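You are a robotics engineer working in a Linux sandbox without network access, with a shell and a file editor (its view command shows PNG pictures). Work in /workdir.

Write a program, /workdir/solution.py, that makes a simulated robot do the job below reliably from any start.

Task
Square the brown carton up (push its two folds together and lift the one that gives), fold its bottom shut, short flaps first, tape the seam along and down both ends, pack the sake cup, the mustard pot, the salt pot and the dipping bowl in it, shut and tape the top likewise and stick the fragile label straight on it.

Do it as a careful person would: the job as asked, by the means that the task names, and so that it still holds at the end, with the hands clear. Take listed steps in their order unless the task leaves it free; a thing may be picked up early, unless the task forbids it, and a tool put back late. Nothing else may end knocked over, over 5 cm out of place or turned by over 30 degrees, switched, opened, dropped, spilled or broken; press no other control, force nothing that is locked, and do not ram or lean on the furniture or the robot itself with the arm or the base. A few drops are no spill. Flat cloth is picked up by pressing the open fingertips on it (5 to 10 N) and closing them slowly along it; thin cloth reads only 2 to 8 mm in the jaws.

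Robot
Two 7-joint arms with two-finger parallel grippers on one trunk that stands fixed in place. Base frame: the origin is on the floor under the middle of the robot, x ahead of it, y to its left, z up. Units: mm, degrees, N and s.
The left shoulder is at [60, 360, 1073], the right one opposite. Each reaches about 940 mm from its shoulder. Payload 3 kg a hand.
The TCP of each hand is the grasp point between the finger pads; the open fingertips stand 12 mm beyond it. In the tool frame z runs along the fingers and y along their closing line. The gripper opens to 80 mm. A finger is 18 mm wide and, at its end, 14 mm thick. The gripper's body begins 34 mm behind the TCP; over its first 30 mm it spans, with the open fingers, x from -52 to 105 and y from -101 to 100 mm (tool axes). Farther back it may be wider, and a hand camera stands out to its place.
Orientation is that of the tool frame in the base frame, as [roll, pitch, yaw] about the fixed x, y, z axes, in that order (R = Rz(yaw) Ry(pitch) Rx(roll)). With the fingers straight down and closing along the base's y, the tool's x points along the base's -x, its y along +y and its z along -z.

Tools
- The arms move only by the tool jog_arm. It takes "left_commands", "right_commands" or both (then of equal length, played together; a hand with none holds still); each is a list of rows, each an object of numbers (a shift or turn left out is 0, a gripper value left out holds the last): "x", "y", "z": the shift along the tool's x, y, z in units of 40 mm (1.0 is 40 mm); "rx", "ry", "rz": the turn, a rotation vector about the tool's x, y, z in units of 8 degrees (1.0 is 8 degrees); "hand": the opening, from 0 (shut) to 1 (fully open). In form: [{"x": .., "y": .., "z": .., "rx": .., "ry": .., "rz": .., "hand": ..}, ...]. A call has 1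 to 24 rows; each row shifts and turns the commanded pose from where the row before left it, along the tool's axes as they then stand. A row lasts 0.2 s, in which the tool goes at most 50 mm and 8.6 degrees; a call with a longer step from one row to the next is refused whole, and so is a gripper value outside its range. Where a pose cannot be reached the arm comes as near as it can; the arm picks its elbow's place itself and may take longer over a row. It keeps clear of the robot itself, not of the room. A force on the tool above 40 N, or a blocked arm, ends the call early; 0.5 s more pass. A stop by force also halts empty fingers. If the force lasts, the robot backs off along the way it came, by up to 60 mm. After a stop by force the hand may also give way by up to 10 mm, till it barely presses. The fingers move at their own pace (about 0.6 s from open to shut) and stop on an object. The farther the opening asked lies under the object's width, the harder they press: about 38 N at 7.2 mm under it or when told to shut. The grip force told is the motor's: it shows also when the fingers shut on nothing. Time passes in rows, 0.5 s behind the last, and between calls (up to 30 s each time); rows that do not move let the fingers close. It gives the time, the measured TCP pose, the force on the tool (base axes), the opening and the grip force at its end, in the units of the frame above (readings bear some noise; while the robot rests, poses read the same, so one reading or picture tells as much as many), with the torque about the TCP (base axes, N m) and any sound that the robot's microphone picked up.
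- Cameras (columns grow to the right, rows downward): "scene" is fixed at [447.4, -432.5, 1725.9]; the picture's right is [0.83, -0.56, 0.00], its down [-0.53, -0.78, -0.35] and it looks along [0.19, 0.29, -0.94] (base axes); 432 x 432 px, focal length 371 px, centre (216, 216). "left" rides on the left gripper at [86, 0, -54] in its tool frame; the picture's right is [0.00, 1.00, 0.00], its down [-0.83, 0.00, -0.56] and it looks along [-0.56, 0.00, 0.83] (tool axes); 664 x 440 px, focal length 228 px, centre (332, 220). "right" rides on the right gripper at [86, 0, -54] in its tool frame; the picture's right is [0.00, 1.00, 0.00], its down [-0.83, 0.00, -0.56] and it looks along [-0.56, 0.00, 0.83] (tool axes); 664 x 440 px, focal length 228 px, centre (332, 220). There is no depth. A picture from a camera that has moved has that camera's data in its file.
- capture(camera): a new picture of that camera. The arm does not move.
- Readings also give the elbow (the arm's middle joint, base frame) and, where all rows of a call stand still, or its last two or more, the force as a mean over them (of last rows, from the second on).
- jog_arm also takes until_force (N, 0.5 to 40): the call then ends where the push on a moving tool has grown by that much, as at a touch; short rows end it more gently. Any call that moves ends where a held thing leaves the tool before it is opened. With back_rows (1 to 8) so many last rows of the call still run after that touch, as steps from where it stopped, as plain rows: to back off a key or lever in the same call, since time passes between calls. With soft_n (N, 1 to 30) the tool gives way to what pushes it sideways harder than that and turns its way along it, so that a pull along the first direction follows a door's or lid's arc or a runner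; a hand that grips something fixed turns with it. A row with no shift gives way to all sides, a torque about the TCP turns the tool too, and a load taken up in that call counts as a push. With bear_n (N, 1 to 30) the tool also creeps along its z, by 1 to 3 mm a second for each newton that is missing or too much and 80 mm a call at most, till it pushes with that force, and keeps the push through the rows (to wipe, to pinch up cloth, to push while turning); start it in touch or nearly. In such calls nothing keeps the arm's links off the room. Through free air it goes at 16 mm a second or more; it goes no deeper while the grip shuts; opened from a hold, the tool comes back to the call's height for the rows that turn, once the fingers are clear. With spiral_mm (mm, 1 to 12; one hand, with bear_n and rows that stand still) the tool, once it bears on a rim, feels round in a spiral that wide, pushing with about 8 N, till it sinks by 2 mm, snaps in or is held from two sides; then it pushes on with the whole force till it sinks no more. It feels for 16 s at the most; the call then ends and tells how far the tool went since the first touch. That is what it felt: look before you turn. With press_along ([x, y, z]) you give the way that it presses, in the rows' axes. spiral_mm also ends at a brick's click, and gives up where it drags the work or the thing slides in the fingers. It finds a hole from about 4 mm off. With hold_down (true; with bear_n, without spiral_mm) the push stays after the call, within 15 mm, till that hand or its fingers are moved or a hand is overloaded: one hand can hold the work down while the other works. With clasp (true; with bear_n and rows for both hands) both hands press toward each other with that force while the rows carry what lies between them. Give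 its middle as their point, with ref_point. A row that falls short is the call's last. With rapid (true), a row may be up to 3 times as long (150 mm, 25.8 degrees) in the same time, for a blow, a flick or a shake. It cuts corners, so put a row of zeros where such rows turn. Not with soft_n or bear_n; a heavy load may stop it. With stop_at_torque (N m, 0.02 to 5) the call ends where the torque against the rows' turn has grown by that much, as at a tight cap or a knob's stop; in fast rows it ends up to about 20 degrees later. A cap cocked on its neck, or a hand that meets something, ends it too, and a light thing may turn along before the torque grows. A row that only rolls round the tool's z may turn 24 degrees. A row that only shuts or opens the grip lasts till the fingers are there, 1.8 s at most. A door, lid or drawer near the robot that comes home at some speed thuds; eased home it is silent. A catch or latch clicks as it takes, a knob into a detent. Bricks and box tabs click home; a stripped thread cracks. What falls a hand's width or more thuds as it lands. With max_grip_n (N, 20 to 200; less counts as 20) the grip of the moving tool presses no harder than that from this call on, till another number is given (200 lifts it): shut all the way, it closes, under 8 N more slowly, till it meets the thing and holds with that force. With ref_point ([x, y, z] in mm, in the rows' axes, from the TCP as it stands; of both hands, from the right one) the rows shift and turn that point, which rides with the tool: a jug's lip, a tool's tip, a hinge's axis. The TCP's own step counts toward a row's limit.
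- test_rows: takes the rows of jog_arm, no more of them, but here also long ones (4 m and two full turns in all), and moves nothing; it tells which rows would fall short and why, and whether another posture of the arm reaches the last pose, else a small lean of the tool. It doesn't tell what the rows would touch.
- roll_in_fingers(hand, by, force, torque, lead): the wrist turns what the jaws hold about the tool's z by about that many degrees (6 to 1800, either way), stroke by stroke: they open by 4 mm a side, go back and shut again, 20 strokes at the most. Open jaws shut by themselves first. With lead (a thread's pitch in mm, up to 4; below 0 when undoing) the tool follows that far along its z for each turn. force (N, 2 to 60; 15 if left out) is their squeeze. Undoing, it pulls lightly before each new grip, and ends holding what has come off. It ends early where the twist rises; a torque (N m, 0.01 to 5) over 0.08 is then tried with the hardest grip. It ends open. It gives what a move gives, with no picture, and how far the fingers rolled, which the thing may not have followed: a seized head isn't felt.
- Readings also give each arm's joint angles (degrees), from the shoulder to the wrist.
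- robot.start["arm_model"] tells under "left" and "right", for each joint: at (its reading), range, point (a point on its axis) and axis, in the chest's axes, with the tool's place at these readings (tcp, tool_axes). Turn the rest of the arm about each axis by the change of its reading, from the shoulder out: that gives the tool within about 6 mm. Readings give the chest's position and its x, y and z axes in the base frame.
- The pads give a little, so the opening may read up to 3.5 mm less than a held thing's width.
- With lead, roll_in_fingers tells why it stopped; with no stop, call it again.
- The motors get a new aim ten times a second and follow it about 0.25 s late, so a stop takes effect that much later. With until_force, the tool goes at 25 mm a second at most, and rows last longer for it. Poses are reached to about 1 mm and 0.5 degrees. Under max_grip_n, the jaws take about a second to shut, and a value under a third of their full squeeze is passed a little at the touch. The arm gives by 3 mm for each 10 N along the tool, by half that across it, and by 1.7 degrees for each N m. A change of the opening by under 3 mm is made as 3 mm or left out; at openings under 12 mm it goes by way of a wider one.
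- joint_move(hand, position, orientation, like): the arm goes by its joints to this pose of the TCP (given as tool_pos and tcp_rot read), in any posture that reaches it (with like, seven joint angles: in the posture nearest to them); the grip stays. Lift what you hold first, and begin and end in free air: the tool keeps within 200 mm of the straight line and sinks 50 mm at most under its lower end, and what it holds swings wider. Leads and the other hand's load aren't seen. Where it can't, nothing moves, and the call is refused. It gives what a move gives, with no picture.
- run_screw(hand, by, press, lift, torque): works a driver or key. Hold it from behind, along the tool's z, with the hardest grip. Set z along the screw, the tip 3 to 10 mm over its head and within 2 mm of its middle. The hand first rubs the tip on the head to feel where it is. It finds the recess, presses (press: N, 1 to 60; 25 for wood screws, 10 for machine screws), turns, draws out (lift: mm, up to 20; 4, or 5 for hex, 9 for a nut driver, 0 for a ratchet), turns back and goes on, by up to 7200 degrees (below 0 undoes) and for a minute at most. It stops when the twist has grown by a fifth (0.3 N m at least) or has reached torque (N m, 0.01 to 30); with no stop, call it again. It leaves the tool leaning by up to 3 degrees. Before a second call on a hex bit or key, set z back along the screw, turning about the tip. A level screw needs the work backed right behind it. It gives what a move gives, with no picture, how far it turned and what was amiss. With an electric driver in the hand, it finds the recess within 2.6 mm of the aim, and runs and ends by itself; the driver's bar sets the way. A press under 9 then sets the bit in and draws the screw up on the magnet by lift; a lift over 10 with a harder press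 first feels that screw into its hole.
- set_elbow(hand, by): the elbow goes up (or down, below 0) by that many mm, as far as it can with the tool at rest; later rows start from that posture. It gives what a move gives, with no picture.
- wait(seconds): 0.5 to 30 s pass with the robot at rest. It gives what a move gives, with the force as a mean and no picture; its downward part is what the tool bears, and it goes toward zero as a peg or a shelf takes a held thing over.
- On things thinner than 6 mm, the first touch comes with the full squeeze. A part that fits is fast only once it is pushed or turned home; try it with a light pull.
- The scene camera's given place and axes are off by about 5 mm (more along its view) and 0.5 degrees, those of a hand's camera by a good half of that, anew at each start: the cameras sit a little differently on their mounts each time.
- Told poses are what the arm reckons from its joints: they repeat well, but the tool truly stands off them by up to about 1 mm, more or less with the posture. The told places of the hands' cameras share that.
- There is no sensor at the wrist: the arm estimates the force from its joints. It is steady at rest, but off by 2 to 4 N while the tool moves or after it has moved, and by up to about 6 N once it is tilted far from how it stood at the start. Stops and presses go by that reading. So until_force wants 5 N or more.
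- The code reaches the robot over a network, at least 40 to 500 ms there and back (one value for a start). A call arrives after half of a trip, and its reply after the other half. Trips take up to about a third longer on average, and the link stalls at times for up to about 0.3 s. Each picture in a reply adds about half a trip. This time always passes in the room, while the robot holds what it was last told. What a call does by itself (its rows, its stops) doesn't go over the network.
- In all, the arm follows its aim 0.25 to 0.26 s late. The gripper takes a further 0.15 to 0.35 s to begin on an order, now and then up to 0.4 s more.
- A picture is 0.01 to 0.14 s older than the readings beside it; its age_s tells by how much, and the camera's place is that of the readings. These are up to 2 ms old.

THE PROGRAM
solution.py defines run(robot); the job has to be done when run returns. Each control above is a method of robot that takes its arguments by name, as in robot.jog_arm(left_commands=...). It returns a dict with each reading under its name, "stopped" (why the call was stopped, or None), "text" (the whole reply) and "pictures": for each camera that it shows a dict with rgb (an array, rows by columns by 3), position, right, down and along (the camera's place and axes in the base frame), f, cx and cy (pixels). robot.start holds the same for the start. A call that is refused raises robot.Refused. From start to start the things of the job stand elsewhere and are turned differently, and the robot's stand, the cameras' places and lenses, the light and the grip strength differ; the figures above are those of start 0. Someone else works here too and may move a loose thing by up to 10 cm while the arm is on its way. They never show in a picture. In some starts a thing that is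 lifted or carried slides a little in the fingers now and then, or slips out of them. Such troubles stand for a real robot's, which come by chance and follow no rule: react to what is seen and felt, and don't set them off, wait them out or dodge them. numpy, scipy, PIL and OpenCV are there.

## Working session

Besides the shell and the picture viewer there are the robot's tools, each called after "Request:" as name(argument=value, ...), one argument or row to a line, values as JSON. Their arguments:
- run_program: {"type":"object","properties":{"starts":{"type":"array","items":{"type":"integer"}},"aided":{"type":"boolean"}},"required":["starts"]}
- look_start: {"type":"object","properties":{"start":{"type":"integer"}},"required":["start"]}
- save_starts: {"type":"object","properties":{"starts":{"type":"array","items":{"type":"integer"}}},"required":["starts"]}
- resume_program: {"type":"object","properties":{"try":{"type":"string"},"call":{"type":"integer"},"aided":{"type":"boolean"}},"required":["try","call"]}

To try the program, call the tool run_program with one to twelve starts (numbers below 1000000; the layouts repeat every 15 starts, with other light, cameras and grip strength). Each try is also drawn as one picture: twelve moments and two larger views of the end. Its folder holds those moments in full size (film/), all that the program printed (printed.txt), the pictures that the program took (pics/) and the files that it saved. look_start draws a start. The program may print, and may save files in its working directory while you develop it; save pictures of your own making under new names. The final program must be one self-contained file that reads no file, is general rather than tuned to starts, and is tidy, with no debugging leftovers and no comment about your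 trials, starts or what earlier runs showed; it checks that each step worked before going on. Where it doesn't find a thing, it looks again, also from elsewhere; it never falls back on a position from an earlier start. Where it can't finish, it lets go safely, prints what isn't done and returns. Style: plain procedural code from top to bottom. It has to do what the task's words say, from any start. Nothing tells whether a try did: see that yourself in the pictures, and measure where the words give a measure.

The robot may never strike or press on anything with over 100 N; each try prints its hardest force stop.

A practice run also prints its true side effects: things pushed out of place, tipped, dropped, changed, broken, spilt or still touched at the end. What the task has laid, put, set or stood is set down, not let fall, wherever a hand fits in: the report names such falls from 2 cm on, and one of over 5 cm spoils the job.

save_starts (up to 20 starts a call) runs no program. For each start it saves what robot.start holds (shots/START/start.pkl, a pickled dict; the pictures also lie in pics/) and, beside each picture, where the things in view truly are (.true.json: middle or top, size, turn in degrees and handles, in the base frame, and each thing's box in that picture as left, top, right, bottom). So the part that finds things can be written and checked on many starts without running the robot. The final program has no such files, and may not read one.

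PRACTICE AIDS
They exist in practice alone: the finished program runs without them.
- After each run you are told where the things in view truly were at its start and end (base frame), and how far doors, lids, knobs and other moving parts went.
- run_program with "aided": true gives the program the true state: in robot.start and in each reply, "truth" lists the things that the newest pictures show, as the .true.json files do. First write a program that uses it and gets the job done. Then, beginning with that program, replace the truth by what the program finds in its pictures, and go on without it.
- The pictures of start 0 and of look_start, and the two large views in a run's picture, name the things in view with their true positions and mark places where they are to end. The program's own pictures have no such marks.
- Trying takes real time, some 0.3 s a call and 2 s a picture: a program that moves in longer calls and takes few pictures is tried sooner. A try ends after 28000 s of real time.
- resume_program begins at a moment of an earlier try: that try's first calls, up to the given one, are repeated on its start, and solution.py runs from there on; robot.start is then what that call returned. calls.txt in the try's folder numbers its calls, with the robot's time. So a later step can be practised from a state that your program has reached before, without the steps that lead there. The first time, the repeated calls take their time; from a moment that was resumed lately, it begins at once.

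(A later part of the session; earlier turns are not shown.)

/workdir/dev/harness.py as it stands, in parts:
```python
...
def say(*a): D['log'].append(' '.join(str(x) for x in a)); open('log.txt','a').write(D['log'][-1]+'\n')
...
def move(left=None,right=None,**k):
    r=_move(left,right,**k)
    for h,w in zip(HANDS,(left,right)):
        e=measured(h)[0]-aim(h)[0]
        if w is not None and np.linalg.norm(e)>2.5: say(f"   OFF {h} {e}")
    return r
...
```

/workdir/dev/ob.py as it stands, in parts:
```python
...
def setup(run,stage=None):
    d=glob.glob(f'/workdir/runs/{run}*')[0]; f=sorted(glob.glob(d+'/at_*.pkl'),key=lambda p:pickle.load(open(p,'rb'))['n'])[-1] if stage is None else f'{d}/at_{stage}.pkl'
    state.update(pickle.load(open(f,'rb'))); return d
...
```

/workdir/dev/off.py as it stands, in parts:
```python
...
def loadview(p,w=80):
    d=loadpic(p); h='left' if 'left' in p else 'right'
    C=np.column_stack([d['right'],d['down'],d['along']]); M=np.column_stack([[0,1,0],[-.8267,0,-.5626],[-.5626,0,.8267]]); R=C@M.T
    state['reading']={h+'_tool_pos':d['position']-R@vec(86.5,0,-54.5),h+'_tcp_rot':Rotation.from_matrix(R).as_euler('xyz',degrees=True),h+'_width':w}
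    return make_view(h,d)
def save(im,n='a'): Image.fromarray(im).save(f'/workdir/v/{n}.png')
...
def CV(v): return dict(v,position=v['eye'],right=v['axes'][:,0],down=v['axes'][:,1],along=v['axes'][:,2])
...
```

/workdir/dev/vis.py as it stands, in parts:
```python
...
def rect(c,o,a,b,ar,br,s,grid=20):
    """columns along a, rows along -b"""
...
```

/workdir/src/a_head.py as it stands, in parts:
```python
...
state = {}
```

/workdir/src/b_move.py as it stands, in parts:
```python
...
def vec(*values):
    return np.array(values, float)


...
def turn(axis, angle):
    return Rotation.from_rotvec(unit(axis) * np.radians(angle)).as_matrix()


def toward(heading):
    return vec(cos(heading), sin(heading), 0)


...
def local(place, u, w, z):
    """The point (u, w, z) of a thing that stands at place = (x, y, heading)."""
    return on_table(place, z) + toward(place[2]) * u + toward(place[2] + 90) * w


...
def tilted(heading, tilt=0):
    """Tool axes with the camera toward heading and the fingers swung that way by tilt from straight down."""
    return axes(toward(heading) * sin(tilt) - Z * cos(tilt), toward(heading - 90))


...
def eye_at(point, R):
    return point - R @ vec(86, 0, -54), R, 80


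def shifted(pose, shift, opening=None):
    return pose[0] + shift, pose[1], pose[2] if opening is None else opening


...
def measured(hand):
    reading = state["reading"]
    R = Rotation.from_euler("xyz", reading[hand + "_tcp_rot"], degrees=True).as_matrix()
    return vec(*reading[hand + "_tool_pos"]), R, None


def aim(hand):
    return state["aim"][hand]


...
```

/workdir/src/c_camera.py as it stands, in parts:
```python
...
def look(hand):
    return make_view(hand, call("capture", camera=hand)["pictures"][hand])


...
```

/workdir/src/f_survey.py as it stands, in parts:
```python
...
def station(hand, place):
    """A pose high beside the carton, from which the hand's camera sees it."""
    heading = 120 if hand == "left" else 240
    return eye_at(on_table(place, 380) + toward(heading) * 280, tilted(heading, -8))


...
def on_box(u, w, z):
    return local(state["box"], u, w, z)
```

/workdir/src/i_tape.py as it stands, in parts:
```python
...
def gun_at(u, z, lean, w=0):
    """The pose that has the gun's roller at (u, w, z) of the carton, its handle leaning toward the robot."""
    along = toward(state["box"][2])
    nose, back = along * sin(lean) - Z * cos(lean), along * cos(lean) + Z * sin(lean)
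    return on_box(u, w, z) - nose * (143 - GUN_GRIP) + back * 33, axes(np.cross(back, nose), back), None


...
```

```bash
cd /workdir; cat src/j_pack* src/k_label* src/y_run* dev/harness.py; cat jq
```

```text
# ---------------------------------------------------------------- packing

def fetch_pot(name):
    """Take the pot with the right hand, held for packing. False if it first had to be found or moved within reach."""
    boxes = open_box(state["box"])
    hold = best_hold(state["pots"][name], fixtures() + other_pots(name) + boxes, ("right",), (30,))
    if hold[0] > 4:
        return pick_pot(name, hold)
    free_pots([name], [solid(state["box"], HALF_LENGTH + 125, 400)], boxes)
    return False


def in_box(u, w, z, roll=0, pivot=0, opening=None):
    """The right hand's pose in the carton with the TCP at (u, w, z) and the camera over the nearer long wall, then
    rolled about a point pivot above the TCP so that the fingers swing toward greater u. The gripper is as long as
    the carton, so only this reaches the ends."""
    rolled = turn(toward(state["box"][2] + 90), -roll)
    return on_box(u, w, z + pivot) - rolled @ Z * pivot, rolled @ tilted(state["box"][2] + 90 * np.sign(w), 30), opening


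def set_in(name, u, w, roll):
    """Fetch a pot and stand it on the carton's floor."""
    floor = (2 * BOARD if roll else BOARD) + 14 * abs(sin(roll))
    way = [in_box(u, w * (1 - height / 330), floor + POT_GRIP + height, roll, -POT_GRIP) for height in (190, 60, 10, 0)]
    for _ in range(12):
        try:
            if fetch_pot(name):
                travel("right", way[0], 240)
                move(right=way[1], mm=20)
                move(right=way[2:], mm=4, until_force=15)
                require(aim("right")[0][2] < way[3][0][2] + 15, f"something is in the {name}'s way in the carton")
                let_go("right", width("right") + 11)
                move(right=shifted(aim("right"), Z * 30), mm=10)
                del state["pots"][name]
                return
        except Slip as slip:
            recover_pot(slip)
    raise RuntimeError(f"the {name} could not be packed")


def push_to_end(side, w):
    """Put the shut fingers beside the pot just set down, and open them to slide it to that end."""
    move(right=in_box(0, w, 78, -12 * side, 60))
    shut("right", 20)
    move(right=[in_box(0, w, 44, -12 * side, 60), in_box(0, w, 44, 8 * side, 60)], mm=8, deg=4)
    move(right=[in_box(0, w, 44, 8 * side, 60, opening) for opening in range(14, 57, 6)], mm=1)
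    move(right=in_box(0, w, 80, opening=46), mm=10)


def pack_pots():
    stand_aside("left")
    for name, u, w, roll in (("dipping bowl", 32, -43, 17), ("mustard pot", -32, -38, -17),
                             ("salt pot", 0, 38, 0), ("sake cup", 0, -38, 0)):
        set_in(name, u, w, roll)
        if roll:
            push_to_end(np.sign(roll), w)
        move(right=in_box(0, w / 3, 250), mm=20)
        locate_box(0, -27, -42)


# ---------------------------------------------------------------- the label

def label_pinch(point, heading, opening=None):
    """The left hand's pose with its fingertips at point, one over the other, pointing down toward heading."""
    return tips_at(point, turn(toward(heading + 90), -50) @ tilted(heading + 90), opening)


def locate_label():
    for x, heading in ((720, 150), (660, 180)):
        travel("left", eye_at(on_table((x, state["label"][1]), 300), tilted(heading, 10)), 240)
        place = find_label([look("left")], state["label"], (110, 110, 30))
        if place is not None:
            state["label"] = place
            return place
    raise RuntimeError("the label can't be seen on its feeder")


def peel_label():
    place = locate_label()
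    travel("left", label_pinch(local(place, -72, 0, FEEDER + 12), place[2], 36), 240)
    move(left=[label_pinch(local(place, u, 0, FEEDER + z), place[2]) for u, z in ((-66, 3), (-48, 3), (-44, 8))], mm=5)
    shut("left", 20)
    move(left=label_pinch(local(place, -90, 0, 150), place[2]), mm=4)
    move(left=label_pinch(local(place, -110, 0, 240), place[2]), mm=15)


def lay_label():
    """Touch the carton with the label's far edge, lower the rest about it and draw the fingers off."""
    heading = state["box"][2]
    arc = [label_pinch(on_box(57 - 100 * cos(a), LABEL_ASIDE, HEIGHT + 100 * sin(a)), heading) for a in (55, 45, 35, 25, 15)]
    move(left=shifted(arc[0], Z * 40), mm=20)
    move(left=arc[0], mm=8)
    move(left=arc[1:], mm=4)
    let_go("left", 13)
    move(left=shifted(aim("left"), Z * 14 - toward(heading) * 30), mm=3)
    move(left=shifted(aim("left"), Z * 60 - toward(heading) * 30, 80), mm=8)


def label_on_box():
    move(*[station(hand, state["box"]) for hand in HANDS])
    return find_label([look(hand) for hand in HANDS], (*on_box(0, LABEL_ASIDE, 0)[:2], state["box"][2]), (40, 40, 30), HEIGHT)


def stick_label():
    stand_aside("right")
    for _ in range(3):
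        peel_label()
        lay_label()
        place = label_on_box()
        if place is not None:
            break
    require(place is not None, "the label didn't get onto the carton")
    dabs = [tips_at(local(place, u, w, HEIGHT + z), tilted(place[2] + 180), 24)
            for w, direction in ((-8, 1), (8, -1)) for u in np.linspace(48, -48, 7)[::direction] for z in (7, -3, -3, -3, 7)]
    travel("right", shifted(dabs[0], Z * 25), 200)
    move(right=dabs, mm=5)
    move(right=shifted(dabs[-1], Z * 80), mm=20)
    place = label_on_box()
    require(place is not None and abs(place[2] - state["box"][2]) < 5, "the label isn't straight")


# ---------------------------------------------------------------- the job

def close_bottom():
    locate_box(SKIRT, 0, 0)
    fold_short_flaps(SKIRT, 0, 155)
    turn_box((SKIRT, 90, 0), -90, vec(*WORK_SPOT, ALONG))
    fold_long_flaps(SKIRT, 0, HANDS)
    hold_seam(SKIRT)


def tape_bottom():
    tape_seam(SKIRT)


def open_top():
    turn_over()
    locate_box(0, 0, 0)
    splay_flaps(state["box"][2] + 90, HALF_WIDTH, WALL + BOARD, 88)
    turn_box((0, 0, -42), 0, pack_spot())
    splay_flaps(state["box"][2] + 180, HALF_LENGTH, WALL, 60)
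    locate_box(0, -27, -42)


def close_top():
    fold_short_flaps(0, -30, 135)
    turn_box((0, 80, -40), -90, vec(*WORK_SPOT, ALONG))
    fold_long_flaps_over_pots()
    hold_seam(0)


def tape_top():
    tape_seam(0)


STEPS = [survey, make_room, square_up, stand_up, close_bottom, tape_bottom, open_top, pack_pots, close_top, tape_top, stick_label, return_gun]


# ================================================================ development harness
import pickle, base64, sys, traceback
D={'n':0,'T':{},'log':[],'views':[]}
def _truth():
    T=D['T']; seen=D.get('seen',()); s=''
    for n,t in sorted(T.items()):
        if n not in seen: continue
        if n=='brown carton': s+=f" C{[int(a) for a in t['centre']]}/{t['yaw']:.0f}/{t['tilt']}".replace(', ',',')
        elif n.startswith('brown carton'):
            if 'now' in t and abs(t['now'])>1.5 and not ('bottom' in n and abs(t['now']-90)<1) and n[13:] not in('back wall','right wall'): s+=' '+''.join(w[0] for w in n.split()[2:4])+f"={t['now']:.0f}"
        elif 'centre' in t:
            k=(tuple(t['centre']),t.get('tilt'))
            if D.get('last',{}).get(n)!=k: s+=f" {n.split()[-1 if 'pot' not in n else 0][:4]}{[int(a) for a in t['centre']]}".replace(', ',',')+(f"/{t['yaw']:.0f}" if n not in POTS else '')+(f"t{t['tilt']}" if t.get('tilt') else '')
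            D.setdefault('last',{})[n]=k
    return s
def _true_box():
    T=D['T']; c=T['brown carton']; yaw=(c['yaw']+135)%180-135
    for a,b in (('brown carton','brown carton back wall'),('brown carton left wall','brown carton right wall')):
        if a in D['seen2'] and b in D['seen2']: return vec(*(vec(*T[a]['centre'])+T[b]['centre'])[:2]/2,yaw)
def say(*a): D['log'].append(' '.join(str(x) for x in a)); open('log.txt','a').write(D['log'][-1]+'\n')
_call=call
def call(name,**kw):
    r=_call(name,**kw); D['n']+=1
    tr=[t for t in r.get('truth',[]) or [] if isinstance(t,dict)]
    for t in tr: D['T'][t['name']]=t
    D['seen2']=set(D.get('seen',()))|{t['name'] for t in tr}; D['seen']={t['name'] for t in tr}
    f=sys._getframe(1)
    while f.f_code.co_name in ('move','<dictcomp>','move_one','move_both','travel','look','<listcomp>','shut','let_go'): f=f.f_back
    s=f"{D['n']} {f.f_code.co_name}:{f.f_lineno-f.f_code.co_firstlineno}"
    if name=='capture': s+=' cap '+kw['camera']
    else:
        for h in HANDS:
            if h+'_commands' in kw or name!='jog_arm': s+=f" {h[0].upper()}{np.round(force(h)).astype(int).tolist()}w{width(h):.0f}".replace(', ',',')
        s+=' '+' '.join(l[:130] for l in r['text'].split('\n') if not (l.startswith(('time_s','left_','right_','chest','stops so')) or 'joints allow' in l or 'picture' in l))
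        D.setdefault('q',[]).append((D['n'],f.f_code.co_name,*[state['reading'][h+'_joint angles'] for h in HANDS],*[width(h) for h in HANDS]))
    for h in HANDS:
        p,R,_=measured(h); rel=None
        if state['reading'][h+'_grasp_force']>8:
            for t in tr:
                if 'carton' not in t['name'] and 'feeder' not in t['name'] and 'centre' in t and np.linalg.norm(t['centre']-p)<(25 if t['name'] in POTS else 70):
                    rel=R.T@(t['centre']-p); old=D.get('rel'+h)
                    if old is not None and np.linalg.norm(rel-old)>2.2: s+=f" SLID {t['name']} {rel-old} stop"
        if rel is not None or state['reading'][h+'_grasp_force']<8: D['rel'+h]=rel
    say(s+_truth()); return r
_move=move
def move(left=None,right=None,**k):
    r=_move(left,right,**k)
    for h,w in zip(HANDS,(left,right)):
        e=measured(h)[0]-aim(h)[0]
        if w is not None and np.linalg.norm(e)>2.5: say(f"   OFF {h} {e}")
    return r
def _wrap(name):
    g=globals()[name]
    def w(*a,**k):
        r=g(*a,**k); s=f"   {name} {[x for x in a if isinstance(x,str)]} -> {r}"
        if name=='find_box' and 'brown carton' in D['T']: s+=f" true {_true_box()}"
        say(s.replace('array','').replace('np.float64','').replace('np.float32','')); return r
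    globals()[name]=w
np.set_printoptions(precision=1,suppress=True,linewidth=200)
for _n in WATCH: _wrap(_n)
def run(robot):
    import time; say('t0',time.time())
    state.update(robot=robot,reading=robot.start,heard='',mount={})
    state['aim']={h:measured(h) for h in HANDS}
    if SAVED: d=pickle.loads(base64.b64decode(SAVED)); D['n']=d.pop('n'); state.update(d)
    names=[s.__name__ for s in STEPS]
    try:
        for n in (ONLY or names[names.index(FIRST or names[0]):names.index(LAST or names[-1])+1]):
            pickle.dump(dict({k:v for k,v in state.items() if k not in('robot','reading')},n=D['n']),open(f'at_{n}.pkl','wb'))
            say('==',n,D['n']); globals()[n]()
        pickle.dump(dict({k:v for k,v in state.items() if k not in('robot','reading')},n=D['n']),open(f'at_end.pkl','wb'))
        print('OK to',n,D['n'])
    except Exception as e:
        print('FAILED in',n,D['n'],repr(e)[:200]); say(' '.join(f'{f.name}:{f.lineno}' for f in traceback.extract_tb(e.__traceback__)))
        for c in ('left','right','scene'): call('capture',camera=c)
    pickle.dump(D,open('dev.pkl','wb'))cat: jq: No such file or directory
```

```bash
cd /workdir; ls runs | tail -8; for s in 0 14; do echo "--- $s"; N=14 dev/lg 056_start$s "== tape_bottom"; done; echo --- 4; N=60 dev/lg 056_start4 "== make_room" | tail -28; cat dev/jq; cat dev/kin.py
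```

```text
055_start1
056_start0
056_start1
056_start11
056_start14
056_start2
056_start3
056_start4
--- 0
== tape_bottom 100
101 locate_gun:2 R[-1,-2,-1]w80
find_gun [] -> [ 893.3 -602.4 -2.8]
103 drag:2 R[-2,0,1]w40 right hand out of reach, row 9 (row 9: the arm is stretched; short by 16.0 mm and 0.0 degrees)
run:1362 tape_bottom:1261 tape_seam:1110 take_gun:1026 drag_gun:1016 drag:1009 travel:624 move_one:199 move:1339 move:190 require:120
106 run:14 cap scene croc[1170,-600,824]/-90
--- 14
== tape_bottom 102
103 locate_gun:2 R[-1,0,-2]w80 C[643,-253,866]/-20/90
find_gun [] -> [ 932.4 -603.6 -15.3]
105 drag:2 R[-1,0,0]w40 right hand out of reach, row 9 (row 9: the arm is stretched; short by 21.0 mm and 0.0 degrees) C[643,-252,866]/-20/90
run:1362 tape_bottom:1261 tape_seam:1110 take_gun:1026 drag_gun:1016 drag:1009 travel:624 move_one:199 move:1339 move:190 require:120
--- 4
== make_room 13
15 pick_pot:5 L[-1,-1,1]w80
find_pot ['salt pot'] -> [792.5 163. 0. ]
17 pick_pot:12 L[-1,-1,1]w70
18 pick_pot:13 L[-1,-1,1]w54 salt[792,163,759]
19 pick_pot:14 L[-2,0,-2]w54 salt[789,153,819]
pick_pot ['salt pot'] -> True
20 shift_pot:10 L[0,-1,-1]w54 salt[704,269,880]t25
21 shift_pot:10 L[-1,0,-1]w54 salt[666,310,820]t1
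22 shift_pot:11 L[-1,0,-1]w54 salt[666,303,777]
23 shift_pot:12 L[-1,-1,0]w54 salt[667,299,759]
24 leave_pot:1 L[0,-1,-2]w70
25 leave_pot:2 L[-1,-1,-4]w70
26 pick_pot:5 L[-2,0,2]w80 croc[1170,300,814]/-90
find_pot ['dipping bowl'] -> [796.5 396.2 0. ]
28 pick_pot:12 L[0,-4,7]w69
29 pick_pot:13 L[-2,-4,3]w45 bowl[797,399,757]
30 pick_pot:14 L[-1,-1,-2]w45 bowl[796,396,816]t1
pick_pot ['dipping bowl'] -> True
31 shift_pot:10 L[-2,-1,-1]w45 bowl[689,215,817]t1
32 shift_pot:11 L[-2,-1,0]w45 bowl[692,218,775]t1
33 shift_pot:12 L[-1,-1,5]w45 bowl[693,220,758]t1
34 leave_pot:1 L[0,-1,1]w70 bowl[693,219,757]
35 leave_pot:2 L[-2,0,-1]w70
37 locate_flat:2 R[-1,4,0]w80 right hand out of reach, row 17 (row 17: the arm is stretched; short by 17.0 mm and 0.0 degrees)
run:1362 make_room:775 locate_flat:761 travel:624 move_one:199 move:1339 move:190 require:120
39 run:14 cap right leaf[1069,-50,873]/-90
#!/usr/bin/env python3
import sys,glob,pickle
d=sorted(glob.glob(f'/workdir/runs/{sys.argv[1]}*'))[0]; D=pickle.load(open(d+'/dev.pkl','rb'))
for n,f,l,r,*w in D['q']:
    if int(sys.argv[2])<=n<=int(sys.argv[3]): print(n,f,[round(a) for a in l],[round(a) for a in r])
import numpy as np, pickle
from lib0 import *
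AM=pickle.load(open('/workdir/shots/0/start.pkl','rb'))['arm_model']
CH=A(0,0,1073.2)
def rod(k,a):
    K=np.array([[0,-k[2],k[1]],[k[2],0,-k[0]],[-k[1],k[0],0]]); return np.eye(3)+np.sin(a)*K+(1-np.cos(a))*K@K
M={h:dict(at=np.array(m['at']),pt=np.array(m['point'])+CH,ax=np.array([unit(a) for a in m['axis']]),tcp=np.array(m['tcp'])+CH,R=np.array(m['tool_axes']).T,lim=np.array(m['range'])) for h,m in AM.items()}
def fk(h,q):
    m=M[h]; R=np.eye(3); t=np.zeros(3); P=[];K=[]
    for i in range(7):
        P.append(R@m['pt'][i]+t); K.append(R@m['ax'][i])
        Q=rod(m['ax'][i],np.radians(q[i]-m['at'][i])); t=t+R@(m['pt'][i]-Q@m['pt'][i]); R=R@Q
    return R@m['tcp']+t,R@m['R'],np.array(P),np.array(K)
HOME=A(10,10,0,110,0,60,0)
def ik(h,p,R,q=None,it=60,pull=0.0):
    q=HOME.copy() if q is None else np.array(q,float); lim=M[h]['lim']
    for i in range(it):
        pp,RR,P,K=fk(h,q)
        e=np.r_[(p-pp)/300,Rot.from_matrix(R@RR.T).as_rotvec()]
        if np.linalg.norm(e)<1e-3: break
        J=np.vstack([np.cross(K,pp-P).T/300,K.T]); W=np.ones(7)
        for _ in range(2):
            Jw=J*W; dq=np.degrees(Jw.T@np.linalg.solve(Jw@Jw.T+1e-3*np.eye(6),e))
            bad=((q<=lim[:,0]+1e-6)&(dq<0))|((q>=lim[:,1]-1e-6)&(dq>0))
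            if not bad.any(): break
            W[bad]=0
        dq*=min(1,20/max(abs(dq).max(),1e-9)); q=np.clip(q+dq,lim[:,0],lim[:,1])
    return q,np.linalg.norm(e)*300
def margin(h,q):
    l=M[h]['lim'].copy(); l[3,0]=27
    return min((q-l[:,0]).min(),(l[:,1]-q).min())
def track(h,poses,q=None):
    q=HOME.copy() if q is None else q; out=[]
    cur=fk(h,q)[:2]
    for b in poses:
        worst=0;mg=99
        for p,R,_ in interp(cur,b,nsteps(cur,b,40,8)):
            q,e=ik(h,p,R,q); worst=max(worst,e); mg=min(mg,margin(h,q))
        out.append((q,worst,mg)); cur=b
    return out
if __name__=='__main__':
    print(fk('right',[59,37,-27,118,-29,6,69])[0],fk('left',[35,58,-32,69,-1,59,93])[0])
    # top taping: travel direction angle td, box centre, grip tilt g
    def gunpose(roller,t,up,lam,g,ga=-60):
        f=-up*cs(lam)-t*sn(lam); b=-t*cs(lam)+up*sn(lam); n=np.cross(f,b)
        R=frame(-n*cs(g)+f*sn(g),y=b)
        return roller+f*(ga-143)+b*33,R
    for g in (0,30,50):
      for c in (A(680,-100,840),A(680,-280,840)):
        for td in (180,150,120,90,60):
            t=rot(Z,td)@X
            P=[gunpose(c-t*117+Z*40,t,Z,10,g),gunpose(c-t*117-Z*50,t,Z,10,g),gunpose(c-t*105+Z*12,t,Z,15,g),gunpose(c+t*105+Z*12,t,Z,50,g),gunpose(c+t*117-Z*60,t,Z,50,g)]
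            o=track('right',P)
            print(g,c[1],td,' | '.join(f"{e:.0f}/{m:.0f}" for q,e,m in o),o[1][0].round(),o[4][0].round(),P[4][0].round())
```

```bash
cd /workdir; N=60 W=170 dev/lg 056_start11 "== tape_bottom"; echo ---; N=70 W=170 dev/lg 056_start2 "== tape_bottom" "taped"
```

```text
== tape_bottom 93
94 locate_gun:2 R[-1,-2,1]w80
find_gun [] -> [ 751.8 -641. 30.3]
96 drag:2 R[-1,-1,-1]w40
97 drag:3 R[-1,-2,0]w40 TOUCH12 bb=88 fb=88 gun[752,-641,769]/30
98 drag:4 R[1,-4,-1]w40 gun[755,-615,769]/32
99 drag:5 R[0,-2,0]w40
100 locate_gun:2 R[-1,-2,1]w80
find_gun [] -> [ 755.2 -615.4 32.5]
102 take_gun:9 R[-1,-1,0]w56
103 take_gun:10 R[-1,-1,3]w56
104 take_gun:10 R[-1,-1,2]w22 gun[755,-616,769]/32
105 take_gun:12 R[-1,-1,-5]w22 gun[755,-615,919]/32
106 tape_seam:11 R[-2,-2,-2]w22 gun[784,-433,1092]/-45t78
107 tape_seam:11 R[0,-2,-2]w22 bb=89 gun[796,-387,1097]/-17t90
108 begin_strip:3 R[-1,-3,-2]w22 bb=88 gun[833,-241,1022]/-17t90
109 begin_strip:5 R[4,-4,-4]w22 heard: rip bb=89 gun[816,-235,1023]/-19t90
110 begin_strip:6 R[-1,-2,-2]w22 fb=89 gun[815,-234,1068]/-18t90
111 begin_strip:7 R[0,-4,4]w22 heard: rip lw=90 gun[774,-219,1081]/-20t90
OFF right [0.2 0.8 2.8]
112 begin_strip:9 R[-1,-3,10]w22 heard: rip, rip, rip C[643,-252,866]/-20/90 gun[683,-185,1081]/-20t90
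OFF right [0.4 0.5 3.6]
begin_strip [] -> 185.08
113 tape_seam:14 L[2,0,0]w20
OFF left [ 0.6 -0.7 3.8]
114 tape_seam:15 L[1,2,1]w70 gun[682,-185,1081]/-20t90
OFF left [ 0. -0.9 3.8]
115 tape_seam:16 L[0,0,6]w70
OFF left [ 0.3 -1.2 6.2]
116 end_strip:3 R[-1,-4,5]w22 heard: rip, rip, rip gun[486,-113,1049]/-20t90
117 end_strip:4 R[-3,-1,7]w22 gun[444,-97,1004]/-20t90
118 end_strip:5 R[-12,0,11]w27 SLID red tape gun [6.3 7.9 0. ] stop C[656,-253,866]/-17/90 gun[437,-94,964]/-19t91
OFF right [-1.2 2.1 1.5]
119 end_strip:6 R[-3,-2,-4]w25 SLID red tape gun [-12.6 -13.6 0.9] stop C[698,-255,866]/-10/90 gun[513,-122,1001]/-15t93
120 end_strip:7 R[-2,-2,-3]w24 heard: snap gun[517,-123,1104]/-8t93
121 tape_seam:18 R[-2,-2,-4]w22 SLID red tape gun [-0. 4. 0.3] stop gun[752,-520,1082]/-30t46
122 tape_seam:18 R[0,1,-4]w22 SLID red tape gun [ 2.1 0.8 11.7] stop gun[758,-614,906]/32t18
123 lay_gun:1 R[-1,-2,-1]w22 SLID red tape gun [-2.2 0.8 -9.7] stop gun[760,-612,779]/32t4
124 lay_gun:2 R[0,-2,1]w22 TOUCH9 SLID red tape gun [ 0.3 -0.7 -2.5] stop gun[760,-612,769]/32
125 lay_gun:3 R[0,-1,2]w56
126 lay_gun:4 R[-1,-2,0]w56 C[698,-256,866]/-10/90
127 tape_seam:20 L[1,0,0]w70
OFF left [ 1.2 -0.4 7. ]
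find_box [] -> (([ 671.9, -201.6, -12.3]), (0.3389663818792263)) true [ 712. -180. -10.]
find_box [] -> (([ 713.2, -182. , -10.6]), (0.5588239507182462)) true [ 712. -180. -10.]
134 taped:2 L[2,0,0]w80 R[-1,-2,1]w80 left hand out of reach, row 13 (row 13: the arm would meet the other arm; short by 7.0 mm and 2.
run:1362 tape_bottom:1261 tape_seam:1124 w:1347 taped:1089 move:1339 move:190 require:120
---
== tape_bottom 90
91 locate_gun:2 R[0,-1,0]w80 C[645,-252,866]/-20/90
find_gun [] -> [ 754.8 -464.1 10.5]
93 take_gun:9 R[0,1,1]w56
94 take_gun:10 R[-1,0,0]w56
95 take_gun:10 R[-2,-1,3]w22 gun[754,-463,769]/11
96 take_gun:12 R[0,-2,-4]w22 gun[754,-462,918]/11
97 tape_seam:11 R[-2,-2,-3]w22 gun[789,-396,1091]/-45t83
98 tape_seam:11 R[-2,-2,-4]w22 gun[797,-384,1096]/-22t90
99 begin_strip:3 R[-2,-2,-2]w22 gun[834,-238,1019]/-21t90
100 begin_strip:5 R[3,-2,-5]w22 heard: rip C[645,-252,867]/-20/90 gun[816,-233,1020]/-22t90
101 begin_strip:6 R[1,-2,-2]w22 heard: rip C[645,-252,866]/-20/90 gun[816,-233,1066]/-22t90
102 begin_strip:7 R[-1,-2,8]w22 heard: rip gun[776,-216,1081]/-19t90
OFF right [-0.8 1.4 2.1]
103 begin_strip:9 R[1,-2,11]w22 heard: rip, rip, rip gun[683,-182,1081]/-20t90
OFF right [-1.1 1.9 3. ]
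begin_strip [] -> 185.92
104 tape_seam:14 L[-1,2,0]w20
105 tape_seam:15 L[-1,-1,1]w70
106 tape_seam:16 L[-1,0,10]w70
OFF left [-0.3 -0.7 6.1]
107 end_strip:3 R[-5,-1,2]w22 heard: rip, rip, rip gun[485,-112,1048]/-20t90
OFF right [-2.2 0.7 -1.3]
108 end_strip:4 R[-1,-2,-2]w22 gun[443,-98,1000]/-20t90
OFF right [-1.9 0.3 -2.2]
109 end_strip:5 R[-2,-2,-4]w22 gun[443,-98,948]/-20t90
OFF right [-1.5 0.3 -2.3]
110 end_strip:6 R[-5,-2,-3]w22 heard: snap gun[511,-122,1007]/-20t90
OFF right [-2.3 1.1 -2.3]
111 end_strip:7 R[-2,-1,-3]w22 C[646,-252,866]/-20/90 gun[518,-125,1109]/-21t89
112 tape_seam:18 R[-3,0,-3]w22 gun[744,-443,1068]/-38t41
113 tape_seam:18 R[-1,-1,-5]w22 gun[754,-462,919]/11
114 lay_gun:1 R[-1,-1,-4]w22 gun[754,-462,780]/11
115 lay_gun:2 R[-2,-1,-3]w22 TOUCH9 gun[754,-463,769]/11
116 lay_gun:3 R[-1,0,-1]w56 gun[755,-463,769]/11
117 lay_gun:4 R[0,0,-2]w56
118 tape_seam:20 L[0,0,0]w70
OFF left [-0.4 -1. 5.7]
find_box [] -> (([ 673.9, -180.2, -19.8]), (0.6514342061994934)) true [ 675. -181. -20.]
122 taped:2 L[-1,1,-1]w80 R[-1,-1,-1]w80
```

```bash
cd /workdir; ls runs/056_start2/pics | tail -30 | tr '\n' ' '; ls runs/056_start11/film runs/056_start11/pics | tail -32 | tr '\n' ' '; cat dev/mont.py; N=30 W=170 dev/lg 056_start11 "== close_bottom" "== tape_b"
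```

```text
154_left.json 154_left.png 155_right.json 155_right.png 161_right.json 161_right.png 192_left.json 192_left.png 193_right.json 193_right.png 195_left.json 195_left.png 196_right.json 196_right.png 202_right.json 202_right.png 233_left.json 233_left.png 234_right.json 234_right.png 236_left.json 236_left.png 237_right.json 237_right.png 239_left.json 239_left.png 240_right.json 240_right.png 241_scene.json 241_scene.png 076_right.json 076_right.png 090_left.json 090_left.png 091_right.json 091_right.png 100_left.json 100_left.png 101_right.json 101_right.png 112_left.json 112_left.png 113_right.json 113_right.png 122_right.json 122_right.png 129_right.json 129_right.png 161_left.json 161_left.png 162_right.json 162_right.png 164_left.json 164_left.png 165_right.json 165_right.png 168_left.json 168_left.png 169_right.json 169_right.png 170_scene.json 170_scene.png #!/usr/bin/env python3
"""mont.py out cols scale files... ; file may be name:x0,y0,x1,y1 ; suffix @r rotates 180"""
import sys
from PIL import Image, ImageDraw
out,cols,sc=sys.argv[1],int(sys.argv[2]),float(sys.argv[3])
ims=[]
for f in sys.argv[4:]:
    r=f.endswith('@r'); f=f[:-2] if r else f
    n,_,c=f.partition(':'); im=Image.open(n).convert('RGB')
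    if c: im=im.crop(tuple(map(int,c.split(','))))
    im=im.resize((int(im.width*sc),int(im.height*sc)),Image.BICUBIC)
    if r: im=im.rotate(180)
    ImageDraw.Draw(im).text((3,3),n.split('/')[-1],fill=(255,255,0),stroke_width=1,stroke_fill=(0,0,0)); ims.append(im)
w=max(i.width for i in ims);h=max(i.height for i in ims)
W=Image.new('RGB',(w*min(cols,len(ims)),h*((len(ims)+cols-1)//cols)))
for k,i in enumerate(ims): W.paste(i,((k%cols)*w,(k//cols)*h))
W.save('/workdir/v/'+out+'.png'); print(W.size)
== close_bottom 66
find_box [] -> (([ 672.9, -179. , -90.4]), (0.5789194466551811)) true [ 672.5 -178. -90. ]
70 fold_short_flaps:12 L[1,0,1]w80 R[-2,-2,2]w80
71 fold_short_flaps:13 L[2,-4,4]w80 R[-1,0,8]w80 C[595,-176,866]/-91/90 lb=106 lw=89 rb=108
72 fold_short_flaps:13 L[1,-4,2]w80 R[-1,3,5]w80 C[595,-176,866]/-90/90 lb=145 rb=147
OFF left [-0.4 -2.5 -0.2]
OFF right [0.1 3.2 0.1]
73 fold_short_flaps:14 L[1,-4,2]w80 R[-1,2,4]w80 rb=148
74 fold_short_flaps:15 L[0,0,1]w80 R[-1,-1,2]w80 C[596,-176,866]/-90/90 lb=88
find_box [] -> (([ 672.5, -179.1, -90.4]), (0.5627001115996598)) true [ 672.5 -178. -90. ]
79 turn_box:16 R[-1,-2,1]w80
80 turn_box:17 R[0,-2,1]w80
81 turn_box:18 R[-1,-2,1]w4
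82 turn_box:20 R[-2,-1,1]w4 C[643,-252,867]/-20/90 lw=87
83 turn_box:23 R[0,-2,1]w80 C[643,-252,866]/-20/90
84 turn_box:24 R[-1,-1,1]w80
find_box [] -> (([ 670.9, -181.8, -20.2]), (0.6055414543435844)) true [ 672.5 -181.5 -20. ]
88 fold_long_flaps:3 L[2,0,0]w70 R[-2,-4,2]w70
89 fold_long_flaps:4 L[3,4,6]w70 R[-1,-5,9]w70 C[643,-253,866]/-20/90 lw=88
OFF left [2.2 2. 3.3]
OFF right [ 0.8 -1.1 3.4]
90 hold_seam:6 L[3,4,7]w70 R[-2,-5,9]w70
91 hold_seam:7 L[2,2,0]w20 C[643,-252,866]/-20/90 bb=53
92 hold_seam:8 L[1,2,9]w20
OFF left [0.3 0.1 4. ]
93 hold_seam:9 R[-1,0,1]w70 C[643,-253,866]/-20/90
== tape_bottom 93
```

```bash
cd /workdir; P=runs/056_start2/pics; python3 dev/mont.py a 2 1 $P/154_left.png $P/155_right.png runs/056_start11/pics/168_left.png runs/056_start11/pics/165_right.png
```

```text
(1328, 880)
```

View /workdir/v/a.png

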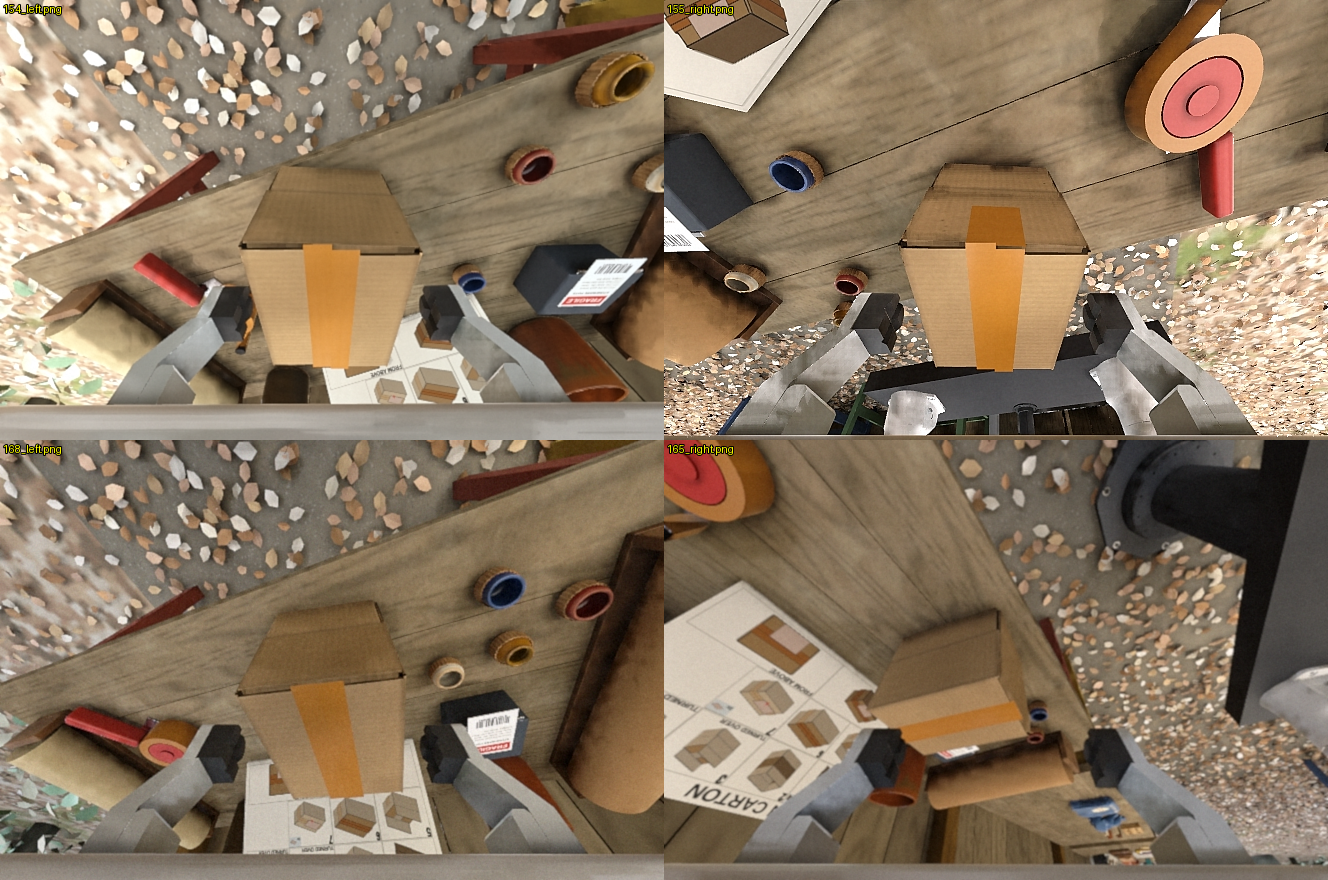

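```bash
cd /workdir; cat dev/off.py dev/ot.py | head -50; grep -n "def find_gun" -A22 src/e_find.py
```

```text
import sys,glob,json,pickle,re,os
from PIL import Image
G=globals()
for f in sorted(glob.glob('/workdir/src/[a-y]_*.py')): exec(compile(open(f).read(),f,'exec'),G)
state.update(table=740,mount={})
np.set_printoptions(precision=2,suppress=True,linewidth=170)
def loadpic(p):
    d=json.load(open(p[:-4]+'.json')); d['rgb']=np.array(Image.open(p).convert('RGB')); return d
def loadview(p,w=80):
    d=loadpic(p); h='left' if 'left' in p else 'right'
    C=np.column_stack([d['right'],d['down'],d['along']]); M=np.column_stack([[0,1,0],[-.8267,0,-.5626],[-.5626,0,.8267]]); R=C@M.T
    state['reading']={h+'_tool_pos':d['position']-R@vec(86.5,0,-54.5),h+'_tcp_rot':Rotation.from_matrix(R).as_euler('xyz',degrees=True),h+'_width':w}
    return make_view(h,d)
def save(im,n='a'): Image.fromarray(im).save(f'/workdir/v/{n}.png')
import vis
def CV(v): return dict(v,position=v['eye'],right=v['axes'][:,0],down=v['axes'][:,1],along=v['axes'][:,2])
def layouts(): return pickle.load(open('/workdir/dev/lay.pkl','rb'))
# ot.py run picL picR base x y yaw: rectified top and near end of the box
from ob import *
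a=sys.argv; d=setup(a[1]); views=[loadview(glob.glob(f'{d}/pics/{n}_*.png')[0]) for n in a[2].split(',')]; base=float(a[3]); p=vec(*a[4:7]); u,w=toward(p[2]),toward(p[2]+90)
top=base+105.5
save(np.vstack([np.hstack([vis.rect(CV(v),local(p,-108.5,0,top),Z,w,(-100,0),(-90,90),2),vis.rect(CV(v),local(p,0,0,top),u,w,(-120,120),(-90,90),2)]) for v in views]))
13:def find_gun(views, guess, spans):
14-    hub = outline(circle(36, 9.5, 54.5, 37), 99, RED)
15-    place = fit(views, np.vstack([hub, outline(rectangle(-153, -28, -30, -4, 35), 25, RED)]), guess, spans, 10)[0]
16-    handle = rectangle(-153.5, -28, -28, -6.5, 16) + rectangle(-153.5, -28, -28, -6.5, 42)
17-    edges = [np.vstack([hub, silhouette(view, place, handle, 15, RED)]) for view in views]
18-    place, score = fit(views, edges, place, (4, 4, 4), 2)
19-    return place[:3] if score > 0.45 else None
20-
21-
22-def find_label(views, guess, spans, height=FEEDER):
23-    """The label's middle and the heading from its free end to its red band."""
24-    edges = np.vstack([outline(rectangle(-57, 57, -38, 38, height), 19, WHITE), outline(rectangle(25, 52, -33, 33, height), 19, RED)])
25-    place, score = fit(views, edges, guess, spans, 8)
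26-    return place[:3] if score > 0.5 else None
27-
28-
29-def pot_of_colour(shade):
30-    miss, name = min((np.linalg.norm((shade - colour) / (0.17, 0.25)), name) for name, (_, _, colour) in POTS.items())
31-    return name if miss < 1 else None
32-
33-
34-def find_pot(views, name, guess, spans):
35-    """A pot is a dark mouth in a rim of its own colour."""
```

```bash
cd /workdir; for s in 1 3; do echo -- $s; N=200 W=130 dev/lg 056_start$s "== tape_bottom" "== open_top" | grep -A1 -E "end_strip|taped |find_box" | grep -v "^--" | grep -vE "tape_seam|taped:"; done
```

```text
-- 1
134 end_strip:3 R[0,1,4]w22 heard: rip, rip, rip gun[487,-113,1051]/-20t90
OFF right [ 0.3 -0.6 2.8]
135 end_strip:4 R[0,1,-2]w22 C[645,-251,866]/-20/90 gun[444,-98,1004]/-20t90
136 end_strip:5 R[-3,0,-2]w22 heard: rip, rip C[646,-251,866]/-20/90 gun[443,-97,952]/-20t90
137 end_strip:6 R[-3,2,-2]w22 heard: snap C[646,-251,866]/-19/90 gun[512,-122,1010]/-21t90
138 end_strip:7 R[1,0,-5]w22 gun[520,-125,1112]/-21t89
find_box [] -> (([ 674.8, -177.2, -21.6]), (0.5941651895775626)) true [ 675. -179.5 -19. ]
taped [] -> True
== open_top 152
-- 3
111 end_strip:3 R[1,-1,3]w22 heard: rip, rip, rip gun[488,-112,1051]/-20t90
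112 end_strip:4 R[0,0,-1]w22 C[644,-250,866]/-20/90 gun[445,-96,1005]/-20t90
113 end_strip:5 R[1,0,-4]w22 C[649,-250,866]/-18/90 gun[445,-96,952]/-21t90
114 end_strip:6 R[-2,0,-4]w22 heard: snap C[650,-251,866]/-18/90 gun[513,-122,1011]/-21t90
115 end_strip:7 R[0,0,-4]w22 C[650,-250,866]/-18/90 gun[520,-125,1114]/-21t90
find_box [] -> (([ 675.5, -176.9, -19. ]), (0.6196581344949271)) true [ 676.5 -178. -18. ]
taped [] -> False
148 end_strip:3 R[-1,0,-1]w22 heard: rip, rip, rip C[651,-250,866]/-18/90 gun[488,-110,1047]/-20t90
149 end_strip:4 R[2,0,-2]w22 gun[447,-96,1004]/-20t90
150 end_strip:5 R[1,0,-4]w22 gun[446,-96,951]/-20t90
151 end_strip:6 R[-1,1,-4]w22 heard: snap gun[515,-120,1010]/-20t90
152 end_strip:7 R[1,-2,-3]w22 gun[522,-122,1113]/-21t89
find_box [] -> (([ 675.1, -177.8, -17.6]), (0.6537802059888324)) true [ 677.5 -178. -18. ]
taped [] -> False
185 end_strip:3 R[-2,1,-1]w22 heard: rip, rip, rip gun[486,-119,1049]/-18t90
186 end_strip:4 R[1,-2,-3]w22 gun[444,-106,1005]/-18t90
187 end_strip:5 R[-2,0,-4]w22 heard: rip gun[443,-105,952]/-18t90
188 end_strip:6 R[-4,1,-3]w22 heard: rip, snap gun[513,-127,1011]/-18t90
189 end_strip:7 R[0,-1,-5]w22 gun[521,-130,1113]/-18t90
find_box [] -> (([ 676.9, -172.6, -22.3]), (0.5853321118426578)) true [ 677.5 -178.5 -18. ]
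taped [] -> True
== open_top 203
```

```bash
cd /workdir/dev; cat ob.py | head -12; grep -n "def rect" -A12 vis.py; ls ../runs/056_start2/pics | head -60 | grep png | tr '\n' ' '
```

```text
# ob.py run picL picR base short long [x y yaw]: overlay of find_box
from off import *
def setup(run,stage=None):
    d=glob.glob(f'/workdir/runs/{run}*')[0]; f=sorted(glob.glob(d+'/at_*.pkl'),key=lambda p:pickle.load(open(p,'rb'))['n'])[-1] if stage is None else f'{d}/at_{stage}.pkl'
    state.update(pickle.load(open(f,'rb'))); return d
def overlay(v,rows,place,s=2,col=(0,255,255)):
    im=cv2.resize(v['rgb'],None,fx=s,fy=s,interpolation=cv2.INTER_CUBIC)
    P=project(v,np.array([local(place,*r[:3]) for r in rows]))
    for p in P: cv2.circle(im,tuple(np.round((p+.5)*s-.5).astype(int)),1,col,-1)
    c=((P.min(0)+P.max(0))/2*s).astype(int); x0=np.clip(c[0]-300,0,im.shape[1]-600); y0=np.clip(c[1]-280,0,im.shape[0]-560)
    return im[y0:y0+560,x0:x0+600]
if __name__=='__main__':
15:def rect(c,o,a,b,ar,br,s,grid=20):
16-    """columns along a, rows along -b"""
17-    aa=np.arange(ar[0],ar[1],1/s); bb=np.arange(br[1],br[0],-1/s)
18-    P=np.asarray(o,float)+aa[None,:,None]*a+bb[:,None,None]*b
19-    uv=(proj(c,P)-.5).astype(np.float32)
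20-    uv[(P-c['position'])@c['along']<1]=-1
21-    im=cv2.remap(c['rgb'],uv[...,0],uv[...,1],cv2.INTER_CUBIC)
22-    if grid:
23-        ov=im.copy()
24-        for t in range(int(np.ceil(ar[0]/grid))*grid,int(ar[1]),grid):
25-            x=int((t-ar[0])*s); cv2.line(ov,(x,0),(x,im.shape[0]),(0,255,255),1)
26-        for t in range(int(np.ceil(br[0]/grid))*grid,int(br[1]),grid):
27-            y=int((br[1]-t)*s); cv2.line(ov,(0,y),(im.shape[1],y),(0,255,255),1)
000_left.png 000_right.png 000_scene.png 002_left.png 003_right.png 006_left.png 007_right.png 011_left.png 012_right.png 015_left.png 016_right.png 022_right.png 037_right.png 069_left.png 070_right.png 084_left.png 085_right.png 094_left.png 095_right.png 106_left.png 107_right.png 118_right.png 151_left.png 152_right.png 154_left.png 155_right.png 161_right.png 192_left.png 193_right.png 195_left.png 
```

```bash
cd /workdir/dev; cat > x3.py <<'E'

def xgun():
    move(left=shifted(aim("left"), Z*150))
    move(left=station("left", state["box"]))
    p=gun_at(0, 290, 90, -80)
    move(right=p)
    h=state["box"][2]
    for d,du in ((130,0),(130,-30)):
        c=on_box(du,-80+d,290)
        R=turn(toward(h),-25)@tilted(h+90)
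        R=tilted(h+90,-56)
        move(left=eye_at(c+toward(h+90)*30,R))
        look("left")
    say(repr(state["box"].tolist()), measured("right")[0]-p[0])
E
./build from=056_start2:tape_bottom add=x3.py only=xgun
```

```text
resume 056_start2 call 90
built 1382
```

Request:
resume_program(
  try="056_start2",
  call=98,
  aided=true,
)

```text
start 2: the program ran to its end; ended at 311 s after 6 calls; force stops 0; side effects: pk gun is still touched; picture: runs/057_start2/film.png
truly, at the start (base frame, mm): brown carton middle [712.0, -91.0, 742.0], turned -84.0 degrees; sake cup middle [866.0, 35.0, 760.0], turned 104.0 degrees; brown carton inside top [668.0, -95.0, 818.0], turned -84.0 degrees; mustard pot middle [576.0, 194.0, 761.0], turned -72.0 degrees; salt pot middle [733.0, 301.0, 759.0], turned 41.0 degrees; dipping bowl middle [766.0, 90.0, 757.0], turned -19.0 degrees; fragile label middle [887.0, 215.0, 815.0], turned -108.0 degrees; brown carton back bottom flap middle [641.0, -249.0, 751.0], turned to 0.0 degrees (shut 90.0, open 0.0); brown carton back wall middle [729.0, -240.0, 751.0], turned to 178.0 degrees (shut 90.0, open 0.0); brown carton front bottom flap middle [624.0, -100.0, 742.0], turned to 0.0 degrees (shut 90.0, open 0.0); brown carton left bottom flap middle [625.0, -70.0, 748.0], turned to 0.0 degrees (shut 90.0, open 0.0); brown carton back top flap middle [817.0, -230.0, 751.0], turned to 0.0 degrees (shut 90.0, open 0.0); brown carton left wall middle [709.0, -61.0, 748.0], turned to 2.0 degrees (shut 90.0, open 0.0); brown carton front top flap middle [801.0, -81.0, 742.0], turned to 0.0 degrees (shut 90.0, open 0.0); brown carton left top flap middle [794.0, -51.0, 748.0], turned to 0.0 degrees (shut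 90.0, open 0.0); red tape gun middle [755.0, -463.0, 769.0], turned 10.0 degrees
truly, at the end (base frame, mm): brown carton middle [645.0, -253.0, 866.0], turned -20.0 degrees; sake cup middle [866.0, 35.0, 760.0], turned 104.0 degrees; brown carton inside top [671.0, -181.0, 911.0], turned -20.0 degrees; mustard pot middle [576.0, 194.0, 761.0], turned -72.0 degrees; salt pot middle [733.0, 301.0, 759.0], turned 41.0 degrees; dipping bowl middle [658.0, 121.0, 757.0], turned -18.0 degrees; fragile label middle [887.0, 215.0, 815.0], turned -108.0 degrees; red tape gun middle [859.0, -406.0, 1044.0], turned -175.0 degrees; brown carton back bottom flap middle [693.0, -139.0, 940.0], turned to 53.3 degrees (shut 90.0, open 0.0); brown carton left bottom flap middle [609.0, -160.0, 913.0], turned to 89.8 degrees (shut 90.0, open 0.0); brown carton left wall middle [574.0, -145.0, 866.0], turned to 87.4 degrees (shut 90.0, open 0.0); brown carton front bottom flap middle [655.0, -224.0, 940.0], turned to 53.3 degrees (shut 90.0, open 0.0); brown carton back wall middle [703.0, -111.0, 866.0], turned to 92.6 degrees (shut 90.0, open 0.0); brown carton right bottom flap middle [739.0, -204.0, 914.0], turned to 89.3 degrees (shut 90.0, open 0.0); brown carton left top flap middle [574.0, -145.0, 782.0], turned to 0.0 degrees (shut 90.0, open 0.0); brown carton back top flap middle [703.0, -111.0, 778.0], turned to 0.4 degrees (shut 90.0, open 0.0)
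truly, parts that move: brown carton back bottom flap turns from 90 (shut) to 0 (open) degrees: 0 at the start, -0.9 to 90.3 on the way, 53.3 at the end; brown carton back wall turns from 90 (shut) to 0 (open) degrees: 178 at the start, 45.3 to 178 on the way, 92.6 at the end; brown carton front bottom flap turns from 90 (shut) to 0 (open) degrees: 0 at the start, -0.1 to 90.3 on the way, 53.3 at the end; brown carton left bottom flap turns from 90 (shut) to 0 (open) degrees: 0 at the start, 0 to 146 on the way, 89.8 at the end; brown carton back top flap turns from 90 (shut) to 0 (open) degrees: 0 at the start, 0 to 1 on the way, 0.4 at the end; brown carton left wall turns from 90 (shut) to 0 (open) degrees: 2 at the start, 2 to 134.7 on the way, 87.4 at the end; brown carton front top flap turns from 90 (shut) to 0 (open) degrees: 0 at the start, 0 to 1.1 on the way, 0.8 at the end; brown carton left top flap turns from 90 (shut) to 0 (open) degrees: 0 at the start, 0 to 0 on the way, 0 at the end
FAILED in xgun 93 RuntimeError('a pose is out of reach')
```

```bash
cd /workdir; W=220 dev/lg 057; cd dev; python3 - <<'E'
from ob import *
d=setup('056_start2')
v=loadview(d+'/pics/118_right.png'); p=vec(754.8,-464.1,10.5)
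u,w=toward(p[2]),toward(p[2]+90)
v2=loadview(d+'/pics/007_right.png')
save(np.hstack([vis.rect(CV(x),local(p,0,0,54),u,w,(-60,180),(-90,110),3) for x in (v,v2)]))
E
```

```text
t0 1798760773.426974
== xgun 90
91 xgun:1 L[1,0,1]w20 C[645,-253,866]/-20/90 bb=53 fb=53 lw=87 bowl[658,121,757] labe[887,215,815]/-108 must[576,194,761] gun[797,-384,1095]/-21t90 cup[866,35,760] salt[733,301,759]
92 xgun:2 L[-2,0,2]w80
93 xgun:4 R[-2,-2,-5]w22 right hand out of reach, row 8 (row 8: joint 7 at its end (1 is at the shoulder); short by 13.0 gun[859,-405,1043]/-175t64
run:1376 xgun:1290 move:1353 move:190 require:120
94 run:14 cap left SLID red tape gun [ 0.6 -1.2 -2.1] stop gun[858,-406,1045]/-175t63
95 run:14 cap right gun[859,-406,1044]/-175t63
```

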